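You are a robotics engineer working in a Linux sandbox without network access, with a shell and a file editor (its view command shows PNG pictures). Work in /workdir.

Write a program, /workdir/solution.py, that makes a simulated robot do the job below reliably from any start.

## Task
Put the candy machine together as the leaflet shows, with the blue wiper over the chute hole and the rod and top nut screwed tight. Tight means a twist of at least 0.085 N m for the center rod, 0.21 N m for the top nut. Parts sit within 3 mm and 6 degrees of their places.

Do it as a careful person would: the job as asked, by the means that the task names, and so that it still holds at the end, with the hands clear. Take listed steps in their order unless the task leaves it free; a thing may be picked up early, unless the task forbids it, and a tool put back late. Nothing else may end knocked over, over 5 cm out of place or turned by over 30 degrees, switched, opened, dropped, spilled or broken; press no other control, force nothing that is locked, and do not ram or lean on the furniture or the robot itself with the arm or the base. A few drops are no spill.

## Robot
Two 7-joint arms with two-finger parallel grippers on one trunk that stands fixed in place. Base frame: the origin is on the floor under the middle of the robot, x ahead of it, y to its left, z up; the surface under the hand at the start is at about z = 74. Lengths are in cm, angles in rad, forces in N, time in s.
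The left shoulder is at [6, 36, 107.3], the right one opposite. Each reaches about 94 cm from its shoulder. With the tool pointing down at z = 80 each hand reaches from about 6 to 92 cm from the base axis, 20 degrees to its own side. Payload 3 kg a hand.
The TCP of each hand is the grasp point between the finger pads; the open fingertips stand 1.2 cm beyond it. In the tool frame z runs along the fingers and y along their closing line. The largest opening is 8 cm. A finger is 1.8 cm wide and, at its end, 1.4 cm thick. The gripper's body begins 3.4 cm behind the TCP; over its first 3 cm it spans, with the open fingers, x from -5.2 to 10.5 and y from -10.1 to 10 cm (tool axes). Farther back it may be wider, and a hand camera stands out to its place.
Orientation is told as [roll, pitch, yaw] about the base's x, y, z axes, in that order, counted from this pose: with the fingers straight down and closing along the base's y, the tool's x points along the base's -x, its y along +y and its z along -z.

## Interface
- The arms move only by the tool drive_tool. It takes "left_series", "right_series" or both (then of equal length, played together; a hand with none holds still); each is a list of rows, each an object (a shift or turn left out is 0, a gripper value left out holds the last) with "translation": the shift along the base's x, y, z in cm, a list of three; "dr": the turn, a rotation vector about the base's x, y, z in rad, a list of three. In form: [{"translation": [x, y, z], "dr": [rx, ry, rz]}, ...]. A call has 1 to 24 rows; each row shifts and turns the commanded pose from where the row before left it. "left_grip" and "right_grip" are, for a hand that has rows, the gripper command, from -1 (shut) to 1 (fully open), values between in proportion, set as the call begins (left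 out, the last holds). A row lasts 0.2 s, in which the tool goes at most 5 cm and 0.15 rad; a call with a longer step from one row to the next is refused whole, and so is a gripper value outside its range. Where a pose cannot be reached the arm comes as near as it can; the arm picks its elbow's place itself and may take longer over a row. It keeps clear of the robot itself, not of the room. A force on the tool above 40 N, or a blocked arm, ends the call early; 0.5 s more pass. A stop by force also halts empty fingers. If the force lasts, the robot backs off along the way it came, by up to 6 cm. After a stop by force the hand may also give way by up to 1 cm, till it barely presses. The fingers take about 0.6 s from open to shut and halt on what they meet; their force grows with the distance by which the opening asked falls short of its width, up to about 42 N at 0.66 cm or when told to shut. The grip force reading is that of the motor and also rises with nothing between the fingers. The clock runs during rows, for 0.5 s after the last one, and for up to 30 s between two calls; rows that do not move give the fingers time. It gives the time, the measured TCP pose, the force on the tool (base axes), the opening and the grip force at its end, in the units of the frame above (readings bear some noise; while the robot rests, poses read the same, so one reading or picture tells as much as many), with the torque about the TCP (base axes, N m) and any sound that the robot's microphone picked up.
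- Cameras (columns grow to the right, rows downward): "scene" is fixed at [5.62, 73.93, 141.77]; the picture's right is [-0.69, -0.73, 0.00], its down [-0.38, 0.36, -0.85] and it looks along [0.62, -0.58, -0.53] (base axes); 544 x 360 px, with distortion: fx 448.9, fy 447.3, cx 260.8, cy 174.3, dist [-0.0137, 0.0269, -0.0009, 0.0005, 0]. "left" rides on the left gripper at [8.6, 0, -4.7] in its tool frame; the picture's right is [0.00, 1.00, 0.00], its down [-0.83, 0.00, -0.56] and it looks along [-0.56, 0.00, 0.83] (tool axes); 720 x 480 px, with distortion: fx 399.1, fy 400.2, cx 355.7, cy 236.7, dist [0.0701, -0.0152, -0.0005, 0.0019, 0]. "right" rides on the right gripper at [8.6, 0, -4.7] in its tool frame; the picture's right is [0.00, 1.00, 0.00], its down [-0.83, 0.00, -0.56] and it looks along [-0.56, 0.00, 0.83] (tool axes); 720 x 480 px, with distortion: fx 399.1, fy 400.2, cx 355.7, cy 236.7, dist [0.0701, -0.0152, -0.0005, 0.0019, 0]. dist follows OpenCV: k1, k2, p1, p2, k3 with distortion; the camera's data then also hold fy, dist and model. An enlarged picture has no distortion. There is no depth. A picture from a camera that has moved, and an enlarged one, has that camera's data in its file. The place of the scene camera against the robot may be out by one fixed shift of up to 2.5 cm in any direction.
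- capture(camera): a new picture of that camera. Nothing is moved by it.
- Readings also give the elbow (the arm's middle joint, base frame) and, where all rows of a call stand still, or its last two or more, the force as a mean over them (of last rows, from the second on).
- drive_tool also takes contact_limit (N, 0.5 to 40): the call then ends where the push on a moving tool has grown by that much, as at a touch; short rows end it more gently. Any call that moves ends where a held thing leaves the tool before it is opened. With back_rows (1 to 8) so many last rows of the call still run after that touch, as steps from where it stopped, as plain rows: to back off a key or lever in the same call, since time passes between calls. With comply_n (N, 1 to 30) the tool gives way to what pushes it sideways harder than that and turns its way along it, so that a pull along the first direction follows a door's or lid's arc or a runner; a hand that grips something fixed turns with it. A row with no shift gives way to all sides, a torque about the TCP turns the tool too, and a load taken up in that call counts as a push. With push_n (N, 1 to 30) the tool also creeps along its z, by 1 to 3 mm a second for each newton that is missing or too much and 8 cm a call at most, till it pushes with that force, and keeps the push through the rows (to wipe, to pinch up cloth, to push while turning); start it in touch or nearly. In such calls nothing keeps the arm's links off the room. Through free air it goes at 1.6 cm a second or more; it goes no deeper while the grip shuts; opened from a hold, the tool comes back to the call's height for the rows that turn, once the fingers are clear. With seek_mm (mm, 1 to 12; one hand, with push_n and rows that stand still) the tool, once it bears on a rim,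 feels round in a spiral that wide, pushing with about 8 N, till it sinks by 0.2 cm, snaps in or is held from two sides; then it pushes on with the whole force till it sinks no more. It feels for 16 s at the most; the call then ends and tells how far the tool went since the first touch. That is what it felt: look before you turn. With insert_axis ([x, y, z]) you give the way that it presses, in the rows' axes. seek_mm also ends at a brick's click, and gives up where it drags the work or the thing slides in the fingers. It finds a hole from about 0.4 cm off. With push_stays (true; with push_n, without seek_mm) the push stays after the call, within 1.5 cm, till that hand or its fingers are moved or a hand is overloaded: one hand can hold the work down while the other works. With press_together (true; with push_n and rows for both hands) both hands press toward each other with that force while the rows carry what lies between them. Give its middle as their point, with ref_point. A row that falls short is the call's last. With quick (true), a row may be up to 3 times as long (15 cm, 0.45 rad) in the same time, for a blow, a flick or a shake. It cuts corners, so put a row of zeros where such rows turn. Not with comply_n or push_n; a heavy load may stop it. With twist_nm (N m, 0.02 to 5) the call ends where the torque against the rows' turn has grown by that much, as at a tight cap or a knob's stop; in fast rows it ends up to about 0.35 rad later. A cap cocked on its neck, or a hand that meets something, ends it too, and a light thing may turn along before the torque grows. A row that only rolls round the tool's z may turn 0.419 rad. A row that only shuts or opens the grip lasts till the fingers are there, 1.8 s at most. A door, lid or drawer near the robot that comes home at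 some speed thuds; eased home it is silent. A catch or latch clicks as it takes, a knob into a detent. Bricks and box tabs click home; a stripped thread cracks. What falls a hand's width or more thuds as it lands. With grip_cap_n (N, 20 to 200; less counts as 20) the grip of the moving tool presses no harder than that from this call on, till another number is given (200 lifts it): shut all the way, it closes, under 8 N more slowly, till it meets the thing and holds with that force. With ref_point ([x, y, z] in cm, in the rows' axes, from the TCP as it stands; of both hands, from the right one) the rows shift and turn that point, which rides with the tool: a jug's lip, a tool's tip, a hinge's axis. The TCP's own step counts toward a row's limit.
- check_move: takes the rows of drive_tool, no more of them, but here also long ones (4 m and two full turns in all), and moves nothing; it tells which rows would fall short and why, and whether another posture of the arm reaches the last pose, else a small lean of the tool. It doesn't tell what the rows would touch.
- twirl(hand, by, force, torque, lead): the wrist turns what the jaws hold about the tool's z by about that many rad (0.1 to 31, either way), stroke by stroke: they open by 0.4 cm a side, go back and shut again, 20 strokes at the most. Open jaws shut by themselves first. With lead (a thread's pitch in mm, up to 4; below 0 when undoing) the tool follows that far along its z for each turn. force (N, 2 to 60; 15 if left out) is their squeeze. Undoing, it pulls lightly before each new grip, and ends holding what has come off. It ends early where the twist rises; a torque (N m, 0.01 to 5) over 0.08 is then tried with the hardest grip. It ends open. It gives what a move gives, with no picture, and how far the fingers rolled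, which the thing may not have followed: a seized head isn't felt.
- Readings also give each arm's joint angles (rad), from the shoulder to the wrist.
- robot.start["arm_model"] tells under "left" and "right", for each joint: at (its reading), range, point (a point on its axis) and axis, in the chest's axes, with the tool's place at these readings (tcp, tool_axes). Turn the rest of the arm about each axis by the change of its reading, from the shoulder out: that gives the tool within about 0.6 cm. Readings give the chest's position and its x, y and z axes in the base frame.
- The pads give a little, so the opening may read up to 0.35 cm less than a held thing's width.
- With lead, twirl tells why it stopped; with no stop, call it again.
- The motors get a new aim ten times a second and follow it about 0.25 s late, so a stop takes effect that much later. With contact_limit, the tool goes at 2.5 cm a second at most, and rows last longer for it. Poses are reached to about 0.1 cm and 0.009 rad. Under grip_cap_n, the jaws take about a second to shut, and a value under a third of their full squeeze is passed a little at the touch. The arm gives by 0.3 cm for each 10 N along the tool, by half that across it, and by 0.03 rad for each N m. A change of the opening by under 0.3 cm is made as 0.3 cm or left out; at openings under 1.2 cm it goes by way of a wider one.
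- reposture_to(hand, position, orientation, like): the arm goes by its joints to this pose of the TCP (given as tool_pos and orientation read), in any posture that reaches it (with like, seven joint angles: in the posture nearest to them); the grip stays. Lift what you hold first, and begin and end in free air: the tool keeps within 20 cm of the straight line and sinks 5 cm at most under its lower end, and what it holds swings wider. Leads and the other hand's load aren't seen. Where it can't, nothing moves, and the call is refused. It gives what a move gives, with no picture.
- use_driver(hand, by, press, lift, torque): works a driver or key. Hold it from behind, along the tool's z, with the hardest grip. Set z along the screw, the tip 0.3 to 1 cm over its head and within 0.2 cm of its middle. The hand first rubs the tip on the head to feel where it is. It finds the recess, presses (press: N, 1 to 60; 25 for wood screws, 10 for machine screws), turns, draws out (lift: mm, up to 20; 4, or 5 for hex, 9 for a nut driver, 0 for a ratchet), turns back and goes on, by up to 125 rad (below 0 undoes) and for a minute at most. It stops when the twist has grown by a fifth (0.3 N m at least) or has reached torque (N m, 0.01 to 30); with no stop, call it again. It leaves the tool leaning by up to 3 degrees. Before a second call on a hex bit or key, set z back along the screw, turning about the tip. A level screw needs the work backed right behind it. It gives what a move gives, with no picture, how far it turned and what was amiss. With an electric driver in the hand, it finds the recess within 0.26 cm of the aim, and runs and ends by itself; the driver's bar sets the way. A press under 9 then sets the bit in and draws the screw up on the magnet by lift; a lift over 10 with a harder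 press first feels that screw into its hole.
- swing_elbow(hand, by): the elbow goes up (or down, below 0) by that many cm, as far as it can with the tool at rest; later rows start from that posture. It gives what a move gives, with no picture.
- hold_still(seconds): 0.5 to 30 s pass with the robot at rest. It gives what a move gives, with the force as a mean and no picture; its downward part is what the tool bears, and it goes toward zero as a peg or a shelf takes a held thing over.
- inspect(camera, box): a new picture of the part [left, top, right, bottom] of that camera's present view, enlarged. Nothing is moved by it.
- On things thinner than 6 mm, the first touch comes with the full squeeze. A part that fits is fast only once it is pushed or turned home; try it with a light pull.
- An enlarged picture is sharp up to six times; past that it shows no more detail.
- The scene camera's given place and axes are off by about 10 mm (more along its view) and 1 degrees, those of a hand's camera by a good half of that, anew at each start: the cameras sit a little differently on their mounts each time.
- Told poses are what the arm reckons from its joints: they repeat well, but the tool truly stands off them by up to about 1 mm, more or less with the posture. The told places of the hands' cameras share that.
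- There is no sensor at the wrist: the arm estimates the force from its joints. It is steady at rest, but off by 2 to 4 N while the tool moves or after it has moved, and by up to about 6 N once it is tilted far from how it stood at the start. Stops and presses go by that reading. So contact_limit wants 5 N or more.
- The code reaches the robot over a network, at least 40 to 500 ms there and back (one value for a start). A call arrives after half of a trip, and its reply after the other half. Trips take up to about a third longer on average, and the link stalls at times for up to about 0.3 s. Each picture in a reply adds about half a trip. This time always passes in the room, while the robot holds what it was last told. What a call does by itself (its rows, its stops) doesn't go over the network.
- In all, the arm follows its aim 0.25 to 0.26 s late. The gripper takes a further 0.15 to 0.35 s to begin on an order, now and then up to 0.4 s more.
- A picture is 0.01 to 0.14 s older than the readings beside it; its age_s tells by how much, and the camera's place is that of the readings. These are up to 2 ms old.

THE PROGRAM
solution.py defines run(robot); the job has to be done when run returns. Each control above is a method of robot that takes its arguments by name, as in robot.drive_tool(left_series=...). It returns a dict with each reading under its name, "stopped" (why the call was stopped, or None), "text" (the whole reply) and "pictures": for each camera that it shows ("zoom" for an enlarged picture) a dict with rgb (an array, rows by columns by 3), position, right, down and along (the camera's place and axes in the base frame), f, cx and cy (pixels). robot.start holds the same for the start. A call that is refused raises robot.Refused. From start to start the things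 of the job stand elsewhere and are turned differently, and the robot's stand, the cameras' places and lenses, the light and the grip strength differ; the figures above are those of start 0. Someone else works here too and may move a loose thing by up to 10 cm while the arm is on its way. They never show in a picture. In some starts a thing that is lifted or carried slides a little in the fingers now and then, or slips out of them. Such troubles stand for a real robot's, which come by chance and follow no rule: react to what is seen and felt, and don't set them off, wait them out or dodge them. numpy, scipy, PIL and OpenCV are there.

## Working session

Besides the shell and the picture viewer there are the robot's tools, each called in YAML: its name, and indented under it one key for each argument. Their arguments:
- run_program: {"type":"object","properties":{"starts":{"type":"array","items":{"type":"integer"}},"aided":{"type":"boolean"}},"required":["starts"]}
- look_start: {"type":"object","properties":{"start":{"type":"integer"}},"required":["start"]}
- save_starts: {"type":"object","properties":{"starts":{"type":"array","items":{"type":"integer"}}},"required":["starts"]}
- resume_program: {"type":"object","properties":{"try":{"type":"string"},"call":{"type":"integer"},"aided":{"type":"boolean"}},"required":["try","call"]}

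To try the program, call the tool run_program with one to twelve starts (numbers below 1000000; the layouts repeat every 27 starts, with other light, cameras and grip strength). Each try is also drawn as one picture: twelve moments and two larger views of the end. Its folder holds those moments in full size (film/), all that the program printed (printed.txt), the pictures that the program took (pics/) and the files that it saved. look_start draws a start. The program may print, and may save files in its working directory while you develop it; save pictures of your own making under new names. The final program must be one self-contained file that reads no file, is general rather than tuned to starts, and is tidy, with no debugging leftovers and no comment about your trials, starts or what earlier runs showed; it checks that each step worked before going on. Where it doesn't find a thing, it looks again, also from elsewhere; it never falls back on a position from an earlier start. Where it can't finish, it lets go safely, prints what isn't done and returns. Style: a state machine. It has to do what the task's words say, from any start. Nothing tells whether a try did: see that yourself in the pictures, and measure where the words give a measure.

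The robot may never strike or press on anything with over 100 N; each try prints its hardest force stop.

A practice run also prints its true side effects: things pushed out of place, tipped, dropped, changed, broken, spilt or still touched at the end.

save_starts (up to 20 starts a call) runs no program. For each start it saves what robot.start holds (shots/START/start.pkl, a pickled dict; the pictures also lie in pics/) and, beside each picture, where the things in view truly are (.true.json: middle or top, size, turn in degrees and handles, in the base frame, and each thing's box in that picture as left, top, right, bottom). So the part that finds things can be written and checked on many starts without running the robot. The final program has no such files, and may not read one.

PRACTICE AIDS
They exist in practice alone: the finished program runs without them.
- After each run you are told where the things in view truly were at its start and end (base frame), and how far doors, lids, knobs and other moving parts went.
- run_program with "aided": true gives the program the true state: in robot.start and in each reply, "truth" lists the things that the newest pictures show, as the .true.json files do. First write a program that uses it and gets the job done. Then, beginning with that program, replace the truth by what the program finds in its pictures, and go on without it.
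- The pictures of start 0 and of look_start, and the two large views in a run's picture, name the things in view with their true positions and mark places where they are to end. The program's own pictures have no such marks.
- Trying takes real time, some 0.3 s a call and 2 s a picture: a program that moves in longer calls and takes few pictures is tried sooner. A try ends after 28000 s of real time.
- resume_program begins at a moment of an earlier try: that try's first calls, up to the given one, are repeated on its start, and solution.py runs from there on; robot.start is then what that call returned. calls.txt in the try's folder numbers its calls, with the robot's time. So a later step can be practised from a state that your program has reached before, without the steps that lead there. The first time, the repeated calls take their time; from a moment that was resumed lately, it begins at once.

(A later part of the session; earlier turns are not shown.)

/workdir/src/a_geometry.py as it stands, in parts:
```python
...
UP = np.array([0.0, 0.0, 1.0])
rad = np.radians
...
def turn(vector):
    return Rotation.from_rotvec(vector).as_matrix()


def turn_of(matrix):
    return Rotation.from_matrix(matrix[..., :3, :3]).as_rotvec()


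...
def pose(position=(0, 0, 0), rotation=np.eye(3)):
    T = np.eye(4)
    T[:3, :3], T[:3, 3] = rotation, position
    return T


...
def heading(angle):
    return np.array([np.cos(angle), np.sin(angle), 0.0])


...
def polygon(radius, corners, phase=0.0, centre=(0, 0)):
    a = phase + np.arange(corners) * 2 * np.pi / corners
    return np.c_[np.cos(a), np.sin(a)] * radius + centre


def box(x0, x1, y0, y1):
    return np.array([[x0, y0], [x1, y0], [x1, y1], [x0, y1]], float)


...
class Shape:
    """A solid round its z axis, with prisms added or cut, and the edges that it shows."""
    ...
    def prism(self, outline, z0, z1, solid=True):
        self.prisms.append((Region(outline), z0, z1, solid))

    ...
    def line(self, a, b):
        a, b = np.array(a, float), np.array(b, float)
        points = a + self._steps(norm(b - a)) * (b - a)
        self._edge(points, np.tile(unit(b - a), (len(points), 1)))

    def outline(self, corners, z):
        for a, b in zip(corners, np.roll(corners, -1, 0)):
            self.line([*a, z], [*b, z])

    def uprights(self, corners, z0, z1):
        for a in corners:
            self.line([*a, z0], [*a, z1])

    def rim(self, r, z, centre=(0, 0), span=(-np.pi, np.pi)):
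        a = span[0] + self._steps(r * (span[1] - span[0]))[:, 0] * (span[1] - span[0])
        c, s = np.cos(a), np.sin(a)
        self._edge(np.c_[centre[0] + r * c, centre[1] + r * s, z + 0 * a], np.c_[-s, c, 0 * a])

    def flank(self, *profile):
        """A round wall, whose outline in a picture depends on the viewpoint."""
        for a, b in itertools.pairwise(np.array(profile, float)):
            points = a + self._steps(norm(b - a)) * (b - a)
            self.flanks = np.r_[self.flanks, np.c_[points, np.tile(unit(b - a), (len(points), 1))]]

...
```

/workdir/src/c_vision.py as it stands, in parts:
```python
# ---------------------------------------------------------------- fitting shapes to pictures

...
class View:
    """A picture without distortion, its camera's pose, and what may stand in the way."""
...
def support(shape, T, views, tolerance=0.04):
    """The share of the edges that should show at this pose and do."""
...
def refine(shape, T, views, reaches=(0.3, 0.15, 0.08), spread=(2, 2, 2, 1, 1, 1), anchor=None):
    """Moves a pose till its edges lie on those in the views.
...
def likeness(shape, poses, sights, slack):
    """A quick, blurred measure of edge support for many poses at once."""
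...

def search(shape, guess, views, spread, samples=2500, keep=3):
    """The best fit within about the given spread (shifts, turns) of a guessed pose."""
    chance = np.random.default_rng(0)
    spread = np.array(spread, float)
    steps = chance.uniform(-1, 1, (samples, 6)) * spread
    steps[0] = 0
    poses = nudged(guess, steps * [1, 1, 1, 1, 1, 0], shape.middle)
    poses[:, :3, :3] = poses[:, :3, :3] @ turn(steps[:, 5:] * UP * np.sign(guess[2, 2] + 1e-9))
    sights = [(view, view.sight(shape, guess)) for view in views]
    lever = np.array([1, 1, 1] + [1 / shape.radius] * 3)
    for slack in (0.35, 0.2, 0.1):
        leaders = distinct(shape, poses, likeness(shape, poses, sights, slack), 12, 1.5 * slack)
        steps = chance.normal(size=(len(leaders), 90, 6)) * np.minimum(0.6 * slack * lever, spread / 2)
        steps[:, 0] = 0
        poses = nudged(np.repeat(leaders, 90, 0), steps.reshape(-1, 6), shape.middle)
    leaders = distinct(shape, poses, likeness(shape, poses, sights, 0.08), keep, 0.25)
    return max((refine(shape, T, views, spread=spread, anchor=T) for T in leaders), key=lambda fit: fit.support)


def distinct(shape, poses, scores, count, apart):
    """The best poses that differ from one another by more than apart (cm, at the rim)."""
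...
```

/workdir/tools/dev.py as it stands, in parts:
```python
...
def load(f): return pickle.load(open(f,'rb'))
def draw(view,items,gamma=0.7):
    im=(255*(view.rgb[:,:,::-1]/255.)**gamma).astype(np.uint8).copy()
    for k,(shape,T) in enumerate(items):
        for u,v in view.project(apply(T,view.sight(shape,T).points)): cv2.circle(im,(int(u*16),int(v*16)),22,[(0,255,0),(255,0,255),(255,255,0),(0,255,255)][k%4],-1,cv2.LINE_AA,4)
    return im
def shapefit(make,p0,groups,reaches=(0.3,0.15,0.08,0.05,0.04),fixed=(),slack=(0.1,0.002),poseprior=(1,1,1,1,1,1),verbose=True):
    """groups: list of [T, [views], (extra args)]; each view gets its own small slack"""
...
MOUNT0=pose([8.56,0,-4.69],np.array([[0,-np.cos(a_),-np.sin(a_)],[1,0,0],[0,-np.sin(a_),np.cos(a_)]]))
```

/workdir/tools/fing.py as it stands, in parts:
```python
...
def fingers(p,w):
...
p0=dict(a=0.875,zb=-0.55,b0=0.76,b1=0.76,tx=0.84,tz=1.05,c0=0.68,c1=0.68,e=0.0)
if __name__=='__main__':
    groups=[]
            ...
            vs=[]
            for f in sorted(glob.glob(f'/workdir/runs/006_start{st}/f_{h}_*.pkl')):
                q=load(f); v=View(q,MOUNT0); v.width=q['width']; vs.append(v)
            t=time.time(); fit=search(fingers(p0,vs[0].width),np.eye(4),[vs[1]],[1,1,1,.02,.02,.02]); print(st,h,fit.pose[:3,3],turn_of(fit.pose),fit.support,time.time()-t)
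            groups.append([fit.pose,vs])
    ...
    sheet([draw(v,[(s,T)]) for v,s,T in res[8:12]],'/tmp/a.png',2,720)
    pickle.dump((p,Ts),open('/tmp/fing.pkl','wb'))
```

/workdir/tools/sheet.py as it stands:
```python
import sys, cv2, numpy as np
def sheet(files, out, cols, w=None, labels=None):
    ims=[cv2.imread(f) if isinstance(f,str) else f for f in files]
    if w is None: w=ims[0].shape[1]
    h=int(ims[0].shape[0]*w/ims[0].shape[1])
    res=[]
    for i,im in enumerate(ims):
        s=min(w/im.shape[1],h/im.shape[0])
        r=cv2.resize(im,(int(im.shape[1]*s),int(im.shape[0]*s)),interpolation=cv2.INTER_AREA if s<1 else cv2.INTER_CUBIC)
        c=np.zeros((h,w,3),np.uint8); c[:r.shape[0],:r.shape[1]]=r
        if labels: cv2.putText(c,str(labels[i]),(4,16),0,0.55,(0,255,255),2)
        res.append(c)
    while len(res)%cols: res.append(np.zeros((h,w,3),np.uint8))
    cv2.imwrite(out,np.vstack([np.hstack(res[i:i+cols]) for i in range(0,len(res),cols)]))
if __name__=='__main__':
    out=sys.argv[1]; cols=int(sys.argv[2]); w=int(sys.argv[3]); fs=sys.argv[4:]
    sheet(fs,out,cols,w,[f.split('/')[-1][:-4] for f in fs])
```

View /tmp/a.png

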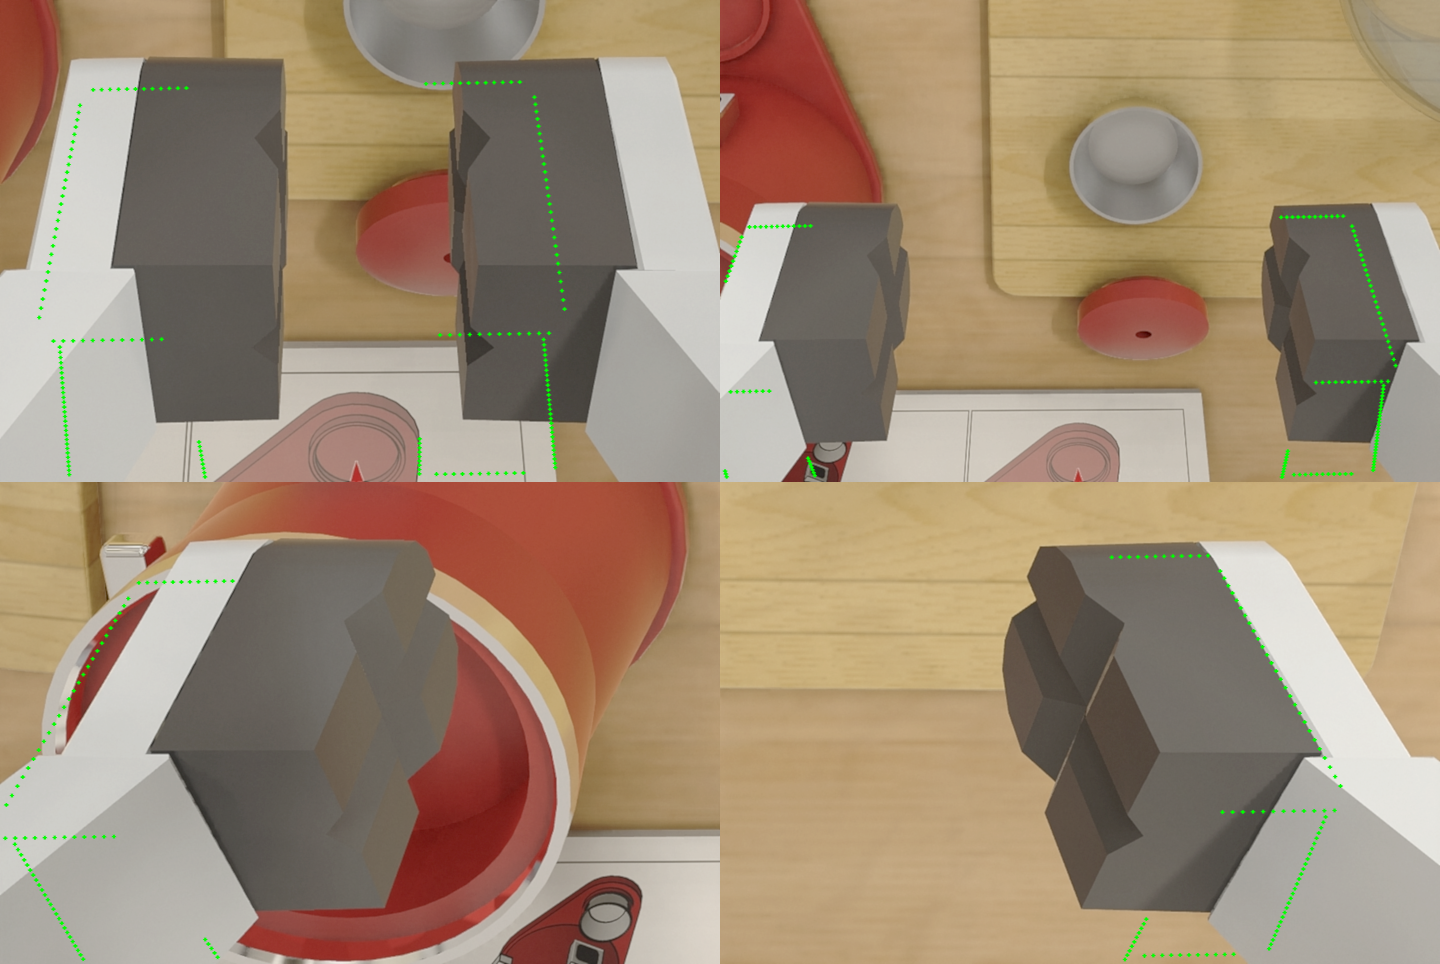

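```bash
cd /workdir; python3 - <<'EOF'
s=open('src/c_vision.py').read()
s=s.replace("def search(shape, guess, views, spread, samples=2500, keep=3):","def search(shape, guess, views, spread, samples=2500, keep=3, grain=1.0):")
s=s.replace("for slack in (0.35, 0.2, 0.1):","for slack in grain * np.array([0.35, 0.2, 0.1]):")
s=s.replace("""    leaders = distinct(shape, poses, likeness(shape, poses, sights, 0.08), keep, 0.25)
    return max((refine(shape, T, views, spread=spread, anchor=T) for T in leaders), key=lambda fit: fit.support)""",
"""    leaders = distinct(shape, poses, likeness(shape, poses, sights, 0.08 * grain), keep, 0.25 * grain)
    reaches = grain * np.array([0.3, 0.15, 0.08])
    return max((refine(shape, T, views, reaches, spread) for T in leaders), key=lambda fit: fit.support)""")
open('src/c_vision.py','w').write(s)
s=open('tools/fing.py').read()
s=s.replace("search(fingers(p0,vs[0].width),np.eye(4),[vs[1]],[1,1,1,.02,.02,.02])","search(fingers(p0,vs[1].width),np.eye(4),[vs[1]],[1.6,1.2,1.8,.005,.005,.005],samples=20000,grain=0.5)")
open('tools/fing.py','w').write(s)
EOF
cd tools; python3 fing.py
```

```text
0 left [-0.125  0.808  0.904] [-0.001  0.002 -0.001] 0.7090860296597745 0.7843348979949951
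0 right [ 0.462  0.301 -0.143] [0.004 0.004 0.004] 0.6846475859646687 0.5902032852172852
11 left [0.631 0.15  0.285] [-0.002  0.019 -0.001] 0.7330808926055732 0.5960941314697266
11 right [ 0.101 -0.173  0.037] [0.01  0.001 0.005] 0.6599710685549096 0.6122283935546875
4 left [0.234 0.42  1.242] [-0.002  0.001 -0.004] 0.6814548842106866 0.5877461433410645
4 right [-0.011  0.236  0.315] [ 0.     0.    -0.005] 0.6997338361461343 0.5927293300628662
a=0.839(0.001) b0=0.937(0.000) b1=0.950(0.001) tz=0.994(0.001) c0=0.820(0.001) c1=0.798(0.001) e=-0.013(0.001)
[-0.573  0.849  1.147] [-0.    -0.034 -0.001] cam [-0.841  0.511 -1.41 ] [33.795 -0.662  0.496]
[0.019 0.318 0.054] [ 0.003 -0.018 -0.003] cam [-0.304  0.206 -0.113] [18.419  0.536  4.476]
[0.214 0.162 0.502] [ 0.001 -0.029  0.002] cam [-0.185  0.718 -0.404] [28.541  1.934 -1.41 ]
[-0.36  -0.182  0.239] [ 0.008 -0.018  0.005] cam [ 0.098  0.004 -0.484] [18.272  9.218  0.027]
[-0.204  0.446  1.499] [ 0.003 -0.032  0.003] cam [-0.486  0.999 -1.467] [32.031  3.748 -0.512]
[-0.443  0.261  0.53 ] [ 0.009 -0.024 -0.008] cam [-0.234  0.154 -0.792] [23.889  2.686 12.059]
[0.82, 0.81, 0.8, 0.71, 0.87, 0.85, 0.67, 0.78, 0.86, 0.83, 0.8, 0.7, 0.88, 0.84, 0.67, 0.76, 0.86, 0.84, 0.77, 0.76, 0.89, 0.87, 0.7, 0.79]
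```

View /tmp/a.png

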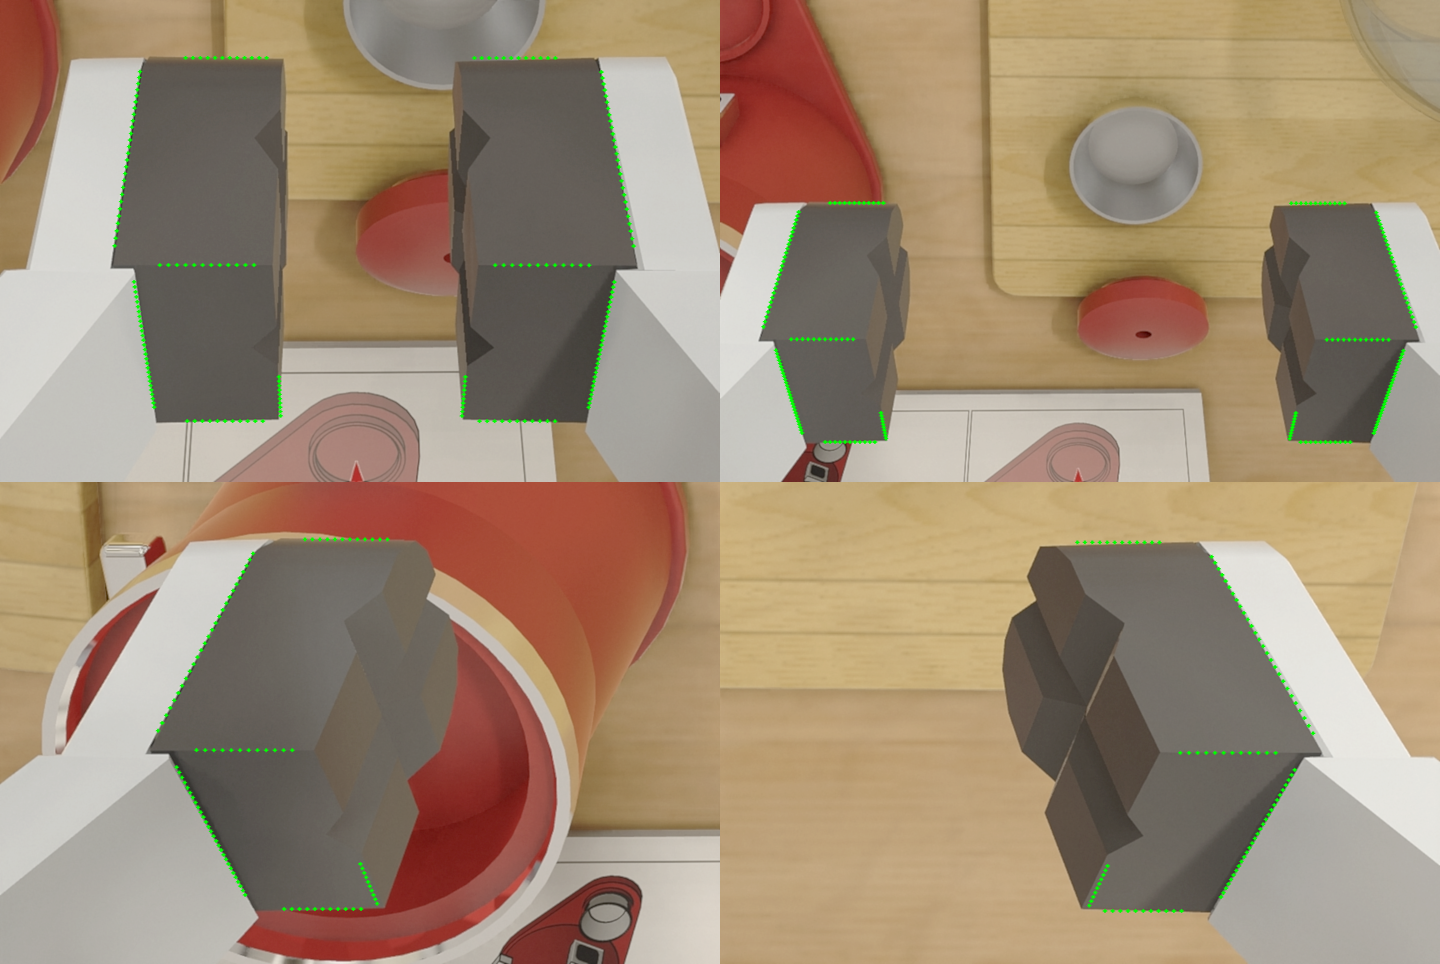

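```bash
cd /workdir/tools; cat > fing2.py <<'EOF'
from dev import *
from fing import fingers as f1
p1,Ts=load('/tmp/fing.pkl')
def fingers(p,w):
    s=Shape(6,0.6,spacing=0.05,keyed=True)
    for k in (1,-1):
        y=lambda d:k*(w/2+d)
        s.line([p['a0'],y(p['b0']),-0.45],[p['a1'],y(p['b1']),0.85])
        s.line([p['an'],y(0.1),p['zb']],[p['an'],y(0.8),p['zb']])
        s.line([-p['an'],y(0.1),p['zb']],[-p['an'],y(0.72),p['zb']])
        s.line([p['tx'],y(0.1),p['tz']],[p['tx'],y(0.8),p['tz']])
        s.line([0.7,y(p['c0']),p['d0']],[-0.7,y(p['c1']),p['d1']])
        s.line([-0.35,y(p['e']),p['ez']],[-0.78,y(p['e']),p['ez']])
    return s
p0=dict(an=p1['a'],a0=p1['a'],a1=p1['a'],zb=-0.55,b0=p1['b0'],b1=p1['b1'],tx=0.84,tz=p1['tz'],c0=p1['c0'],c1=p1['c1'],d0=-0.55,d1=-0.55,e=p1['e'],ez=-0.55)
if __name__=='__main__':
    groups=[]
    for st in (0,11,4):
        for h in ('left','right'):
            vs=[]
            for f in sorted(glob.glob(f'/workdir/runs/006_start{st}/f_{h}_*.pkl')):
                q=load(f); v=View(q,MOUNT0); v.width=q['width']; vs.append(v)
            groups.append([Ts[len(groups)],vs])
    p,Ts,res,D=shapefit(fingers,p0,groups,fixed=('zb',),slack=(0.003,0.0001),reaches=(0.04,0.02,0.02,0.02,0.02))
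    for T in Ts: 
        M=inverse(MOUNT0)@inverse(T)@MOUNT0; print('cam',M[:3,3],turn_of(M)*1000)
    print([round(support(s,T,[v],0.01),2) for v,s,T in res])
    for (v,s,T),g in zip(res,np.repeat(range(6),4)):
        if v.width==3.99 or abs(v.width-4)<0.1:
            f=refine(s,Ts[g],[v],(0.04,0.03,0.03),spread=(1,1,1,1,1,1)); M=inverse(MOUNT0)@inverse(f.pose)@MOUNT0; print('single',M[:3,3],turn_of(M)*1000)
    pickle.dump((p,Ts),open('/tmp/fing2.pkl','wb'))
    out=[]
    s=fingers(p,8.01)
    for st in range(27):
        d=load(f'/workdir/shots/{st}/start.pkl')
        for h in ('left','right'):
            v=View(d['pictures'][h],MOUNT0)
            f=search(s,np.eye(4),[v],[1.6,1.2,1.8,.005,.005,.005],samples=12000,grain=0.6)
            f=refine(s,f.pose,[v],(0.08,0.06,0.06),spread=(1,1,1,.02,.02,.02),anchor=pose(f.pose[:3,3],Ts[1][:3,:3]))
            M=inverse(MOUNT0)@inverse(f.pose)@MOUNT0; out.append(np.r_[M[:3,3],turn_of(M)*1000,f.support])
            if st in (0,4,11): print(st,h,out[-1])
    out=np.array(out); print(np.sort(out[:,-1])); print(out.mean(0),out.std(0),out.min(0),out.max(0),sep='\n')
EOF
python3 fing2.py
```

```text
an=0.867(0.006) a0=0.848(0.010) a1=0.861(0.012) b0=0.948(0.001) b1=0.949(0.001) tx=0.709(0.014) tz=1.102(0.010) c0=0.804(0.001) c1=0.804(0.001) d0=-0.586(0.006) d1=-0.574(0.007) e=0.001(0.001) ez=-0.522(0.006)
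cam [-0.826  0.329 -1.38 ] [17.009 -1.636  1.044]
cam [-0.295  0.015 -0.069] [-1.58  -0.066  5.725]
cam [-0.196  0.557 -0.38 ] [12.192  2.658 -2.25 ]
cam [ 0.116 -0.179 -0.438] [-0.279  7.983  0.941]
cam [-0.497  0.816 -1.448] [15.348  4.56  -0.635]
cam [-0.224 -0.005 -0.76 ] [ 8.609  2.076 12.316]
[0.88, 0.89, 0.84, 0.88, 0.87, 0.85, 0.8, 0.85, 0.89, 0.87, 0.84, 0.88, 0.86, 0.85, 0.78, 0.86, 0.92, 0.91, 0.84, 0.9, 0.9, 0.89, 0.85, 0.87]
single [-0.804  0.34  -1.378] [17.969 -3.269  1.823]
single [-0.335  0.01  -0.058] [-2.152  4.246  5.261]
single [-0.168  0.559 -0.38 ] [12.232 -0.041 -2.153]
single [ 0.064 -0.195 -0.435] [-1.672 12.916  0.091]
single [-0.464  0.819 -1.453] [15.781  1.871  0.284]
single [-0.278 -0.004 -0.761] [ 8.716  6.694 10.393]
0 left [-0.823  0.332 -1.402 17.245 -1.965  0.577  0.882]
0 right [-0.317  0.095 -0.13   8.722  1.792  4.343  0.76 ]
4 left [-0.47   0.837 -1.472 17.501  3.071  0.205  0.807]
4 right [-0.286 -0.017 -0.769  7.752  6.932 10.623  0.798]
11 left [-0.154  0.568 -0.397 13.667 -0.309 -1.109  0.848]
11 right [ 0.095 -0.093 -0.5   10.203  9.639 -0.129  0.757]
[0.676 0.717 0.73  0.746 0.757 0.759 0.76  0.763 0.768 0.768 0.769 0.774 0.775 0.778 0.783 0.786 0.789 0.791 0.794 0.795 0.795 0.797 0.798 0.802 0.804 0.805 0.806 0.807 0.81  0.816 0.821 0.822 0.826
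 0.826 0.827 0.838 0.84  0.848 0.848 0.854 0.855 0.858 0.86  0.866 0.866 0.872 0.873 0.876 0.882 0.889 0.891 0.897 0.898 0.914]
[-0.043  0.104 -0.205  8.673  1.805  0.697  0.814]
[ 0.387  0.41   0.706 10.163  8.329  6.525  0.05 ]
[ -0.831  -1.197  -1.472 -19.971 -28.962 -12.062   0.676]
[ 0.666  0.837  1.141 30.94  17.845 20.825  0.914]
```

```bash
cd /workdir/tools; cat > fing3.py <<'EOF'
from dev import *
p1,Ts=load('/tmp/fing2.pkl')
def fingers(p,w):
    s=Shape(6,0.6,spacing=0.05,keyed=True)
    for k in (1,-1):
        y=lambda d:k*(w/2+d)
        s.line([p['a0'],y(p['b0']),-0.45],[p['a0'],y(p['b0']),0.85])
        s.line([p['an'],y(0.1),p['zn']],[p['an'],y(0.8),p['zn']])
        s.line([-p['an'],y(0.1),p['zf']],[-p['an'],y(0.72),p['zf']])
        s.line([p['tx'],y(0.1),p['tz']],[p['tx'],y(0.8),p['tz']])
        s.line([0.7,y(p['c0']),p['d0']],[-0.7,y(p['c0']),p['d0']])
        s.line([-0.35,y(p['e']),p['ez']],[-0.78,y(p['e']),p['ez']])
    return s
p0=dict(an=0.867,a0=0.855,zn=-0.55,zf=-0.555,b0=0.948,tx=0.72,tz=1.1,c0=0.804,d0=-0.58,e=0,ez=-0.53)
groups=[]
for st in (0,11,4):
    for h in ('left','right'):
        vs=[]
        for f in sorted(glob.glob(f'/workdir/runs/006_start{st}/f_{h}_*.pkl')):
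            q=load(f); v=View(q,MOUNT0); v.width=q['width']; vs.append(v)
        groups.append([Ts[len(groups)],vs])
p,Ts,res,D=shapefit(fingers,p0,groups,fixed=('zn','tx'),slack=(0.003,0.0001),reaches=(0.04,0.02,0.02,0.02,0.02))
cal={}
for T,k in zip(Ts,itertools.product((0,11,4),('left','right'))): 
    M=inverse(MOUNT0)@inverse(T)@MOUNT0; print('cam',M[:3,3],turn_of(M)*1000); cal[k]=M
pickle.dump((p,cal),open('/workdir/tools/cal.pkl','wb'))
print([round(support(s,T,[v],0.01),2) for v,s,T in res])
sheet([draw(v,[(s,T)]) for v,s,T in res[4:8]],'/tmp/a.png',2,600)
EOF
python3 fing3.py
```

```text
an=0.890(0.010) a0=0.862(0.009) zf=-0.540(0.012) b0=0.949(0.000) tz=1.097(0.007) c0=0.804(0.000) d0=-0.583(0.008) e=0.001(0.001) ez=-0.530(0.008)
cam [-0.825  0.23  -1.349] [ 7.813 -1.716  1.077]
cam [-0.296 -0.068 -0.037] [-10.325   0.08    5.665]
cam [-0.196  0.469 -0.352] [ 3.24   2.681 -2.295]
cam [ 0.118 -0.265 -0.404] [-9.065  7.861  1.043]
cam [-0.499  0.71  -1.419] [ 5.53   4.711 -0.751]
cam [-0.223 -0.091 -0.73 ] [ 0.148  2.07  12.315]
[0.88, 0.9, 0.85, 0.88, 0.87, 0.85, 0.79, 0.85, 0.88, 0.86, 0.84, 0.88, 0.86, 0.85, 0.77, 0.86, 0.92, 0.91, 0.86, 0.89, 0.9, 0.9, 0.84, 0.88]
```

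```bash
cd /workdir
cd tools; cat > geo1.py <<'EOF'
from dev import *
cal=load('/workdir/tools/cal.pkl')[1]
def cam(q): return pose(q['position'],Rotation.from_matrix(np.stack([q['right'],q['down'],q['along']],1)).as_matrix())
def views(pats,h,skip=()):
    out=[]
    for pat in pats:
        for f in sorted(glob.glob('/workdir/runs/'+pat+'.pkl')):
            if any(k in f for k in skip): continue
            q=load(f); v=View(q,cam(q)@cal[(0,h)]); v.name=f.split('/')[-1][:-4]; out.append(v)
    return out
def gear(p):
    s=Shape(2.45,2.8,[(p['bore'],0),(p['root'],0),(p['root'],p['hd']),(p['bore'],p['hd'])],0.12,True)
    hx=polygon(p['af']/np.sqrt(3),6); s.prism(hx,p['hd']-.05,p['h']); s.prism(polygon(p['bore'],24),-1,4,False)
    s.outline(hx,p['h']); s.outline(hx,p['hd']); s.uprights(hx,p['hd'],p['h']); s.rim(p['bore'],p['h'])
    for k in range(24):
        a=k*np.pi/12+p['ph']; R=turn(UP*a)[:2,:2]; t=box(p['root']-.05,p['tip'],-p['tw'],p['tw'])@R.T
        s.prism(t,0,p['hd']); t=box(p['root'],p['tip'],-p['tw'],p['tw'])@R.T
        for z in (0,p['hd']):
            for i in range(3): s.line([*t[i],z],[*t[i+1],z])
            s.rim(p['root'],z,span=(a+0.06,a+np.pi/12-0.06))
        s.uprights(t[1:3],0,p['hd'])
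    return s
def wheel(p):
    s=Shape(4.4,2.4,[(0,0),(p['r'],0),(p['r'],p['hd']),(p['rh'],p['hd']),(p['rh'],p['h']),(0,p['h'])],0.2,True)
    hx=polygon(p['af']/np.sqrt(3),6); s.prism(hx,-1,3,False); s.outline(hx,p['h']); s.outline(hx,0); s.uprights(hx,0,p['h'])
    for c in polygon(p['ring'],6,p['ph']):
        s.prism(polygon(p['hole'],24,0,c),-1,3,False); s.rim(p['hole'],p['hd'],c); s.rim(p['hole'],0,c)
    s.rim(p['r'],0); s.rim(p['r'],p['hd']); s.rim(p['rh'],p['hd']); s.rim(p['rh'],p['h']); s.flank((p['r'],0),(p['r'],p['hd'])); s.flank((p['rh'],p['hd']),(p['rh'],p['h']))
    return s
def wiper(p):
    s=Shape(4.4,1.7,[(0,p['z0']),(p['rh'],p['z0']),(p['rh'],p['h']),(0,p['h'])],0.12,True)
    a=np.linspace(-p['a'],p['a'],20); fan=np.r_[[[0,0]],np.c_[np.cos(a),np.sin(a)]*p['r']]
    s.prism(fan,0,p['t']); sq=polygon(p['sq']/np.sqrt(2),4,np.pi/4+p['ph']); s.prism(sq,-1,3,False); s.outline(sq,p['h'])
    s.rim(p['rh'],p['h']); s.rim(p['rh'],p['z0'],span=(1.1,2*np.pi-1.1)); s.rim(p['rh'],p['t'],span=(-1,1)); s.flank((p['rh'],p['z0']+.1),(p['rh'],p['h']))
    for z in (0,p['t']):
        s.rim(p['r'],z,span=(-p['a'],p['a']))
        for k in (1,-1): s.line(heading(k*p['a'])*p['rh']+UP*z,heading(k*p['a'])*p['r']+UP*z)
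    return s
def lathe(p,R,H,prof,rims,flanks,sp):
    P=np.array(prof,float); s=Shape(R,H,P,sp)
    for i in rims: s.rim(*P[i])
    for i in flanks: s.flank(P[i],P[i+1])
    return s
def nut(p): return lathe(p,1.4,2.3,[(0,0),(p['r0'],0),(p['r0'],p['z1']),(p['r'],p['z1']),(p['r'],p['z2']),(p['r3'],p['z3']),(0,2.3)],[1,3,4,5],[1,3,4],0.08)
def rod(p): return lathe(p,0.7,10.9,[(0,0),(p['r'],0),(p['r'],p['z1']),(p['r'],p['z2']),(p['rs'],p['z2']),(p['rs'],p['z3']),(p['rt'],p['h']),(0,p['h'])],[1,2,3,6],[1,2,4],0.1)
def lid(p): return lathe(p,2.9,1.6,[(p['b'],0),(p['r0'],0),(p['r0'],p['z1']),(p['r'],p['z1']),(p['r'],p['z2']),(p['b'],p['h'])],[1,3,4,5],[1,3],0.12)
def dish(p): return lathe(p,2.7,2.0,[(0,0),(p['r0'],0),(p['r0'],p['z1']),(p['r'],p['h']),(p['ri'],p['h']),(p['rf'],p['zf']),(0,p['zf'])],[1,3,4,5],[1,2],0.12)
P={'gear':(gear,dict(bore=.55,root=2.25,tip=2.45,hd=.8,h=2.8,af=2.2,tw=.11,ph=0),[59.2,-18.5,74.9],-175,'right'),
'wheel':(wheel,dict(r=4.37,hd=1.2,rh=1.8,h=2.4,af=2.3,ring=3.05,hole=1.0,ph=0),[67.2,-5.4,74.9],81,'right'),
'wiper':(wiper,dict(rh=1.3,h=1.7,z0=0,a=1.047,r=4.4,t=.25,sq=.75,ph=0),[68.8,-30.8,74.9],-165,'right'),
'nut':(nut,dict(r0=.8,z1=.5,r=1.38,z2=1.6,r3=1.2,z3=2.05),[80.1,.3,74],0,'right'),
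'rod':(rod,dict(r=.7,z1=1.4,z2=8.6,rs=.3,z3=10.7,rt=.17,h=10.9),[74.1,-28.4,74.9],0,'right'),
'lid':(lid,dict(b=.38,r0=2.2,z1=.5,r=2.9,z2=1.3,h=1.6),[73.6,23.8,74.9],0,'left'),
'dish':(dish,dict(r0=2.08,z1=.7,r=2.7,h=2.0,ri=2.58,rf=1.9,zf=.15),[60.3,25.9,74.9],0,'left')}
if __name__=='__main__':
    ims=[]
    for n in sys.argv[1:]:
        mk,p,pos,yaw,h=P[n]; vs=views([f'004_start0/{n}_[abc]',f'005_start0/{n}[01]'],h,('rod0',))
        f=search(mk(p),pose(pos,turn(UP*rad(yaw))),vs,[.5,.5,.1,.002,.002,.55 if n in('gear','wheel') else .1])
        p,Ts,res,D=shapefit(mk,p,[[f.pose,vs]],poseprior=(1,1,.3,.002,.002,.3))
        print(n,Ts[0][:3,3],np.degrees(turn_of(Ts[0])),[round(support(s,T,[v]),2) for v,s,T in res],abs(D[:,:3]).max())
        ims+=[draw(v,[(s,T)])[::-1,::-1].copy() for v,s,T in (res[0],res[1],res[-1])]
    sheet(ims,'/tmp/a.png',3,560)
EOF
time python3 geo1.py gear wheel wiper nut; cp /tmp/a.png /tmp/b.png; python3 geo1.py rod lid dish
```

```text
bore=0.547(0.001) root=2.204(0.003) tip=2.442(0.003) hd=0.776(0.002) h=2.778(0.004) af=2.205(0.003) tw=0.117(0.001) ph=-0.000(0.001)
gear [ 59.325 -18.505  75.035] [   0.033    0.06  -145.49 ] [0.88, 0.87, 0.93, 0.89, 0.88] 0.07077117411847691
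r=4.410(0.005) hd=1.098(0.002) rh=1.857(0.002) h=2.399(0.003) af=2.312(0.003) ring=3.101(0.004) hole=0.979(0.001) ph=-0.002(0.002)
wheel [67.297 -5.382 75.023] [ -0.096  -0.176 111.13 ] [0.94, 0.95, 0.95, 0.97, 0.96] 0.06048773391462654
rh=1.299(0.002) h=1.693(0.003) z0=-0.026(0.008) a=1.041(0.001) r=4.388(0.005) t=0.234(0.002) sq=0.769(0.003) ph=-0.003(0.006)
wiper [ 68.948 -30.851  75.067] [   0.831    0.058 -165.206] [0.91, 0.92, 0.91, 0.91, 0.94] 0.07682218292750545
r0=0.790(0.004) z1=0.632(0.003) r=1.404(0.002) z2=1.531(0.004) r3=1.204(0.002) z3=1.985(0.004)
nut [80.232  0.329 74.149] [ 0.023 -0.232 -2.656] [0.96, 0.87, 0.95, 0.96, 0.9] 0.0757402065422527
r=0.696(0.001) z1=1.578(0.007) z2=8.552(0.016) rs=0.269(0.003) z3=10.700(0.300) rt=0.297(0.006) h=10.822(0.019)
rod [ 74.144 -28.443  74.965] [ 0.003 -0.039  2.348] [0.81, 0.87, 0.68, 0.86] 0.01871402461412223
b=0.357(0.001) r0=2.163(0.010) z1=0.584(0.007) r=2.889(0.004) z2=1.385(0.007) h=1.589(0.007)
lid [73.529 23.787 74.929] [-0.028 -0.081 -5.504] [0.96, 0.95, 0.96, 0.95] 0.03617408816038669
r0=2.094(0.004) z1=0.726(0.027) r=2.696(0.004) h=1.995(0.004) ri=2.535(0.004) rf=1.890(0.003) zf=0.298(0.003)
dish [60.18  25.897 74.931] [-0.028 -0.07   1.33 ] [0.92, 0.9, 0.95, 0.89] 0.0364667340251979
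real	0m9.357s
user	0m12.306s
sys	0m0.339s
```

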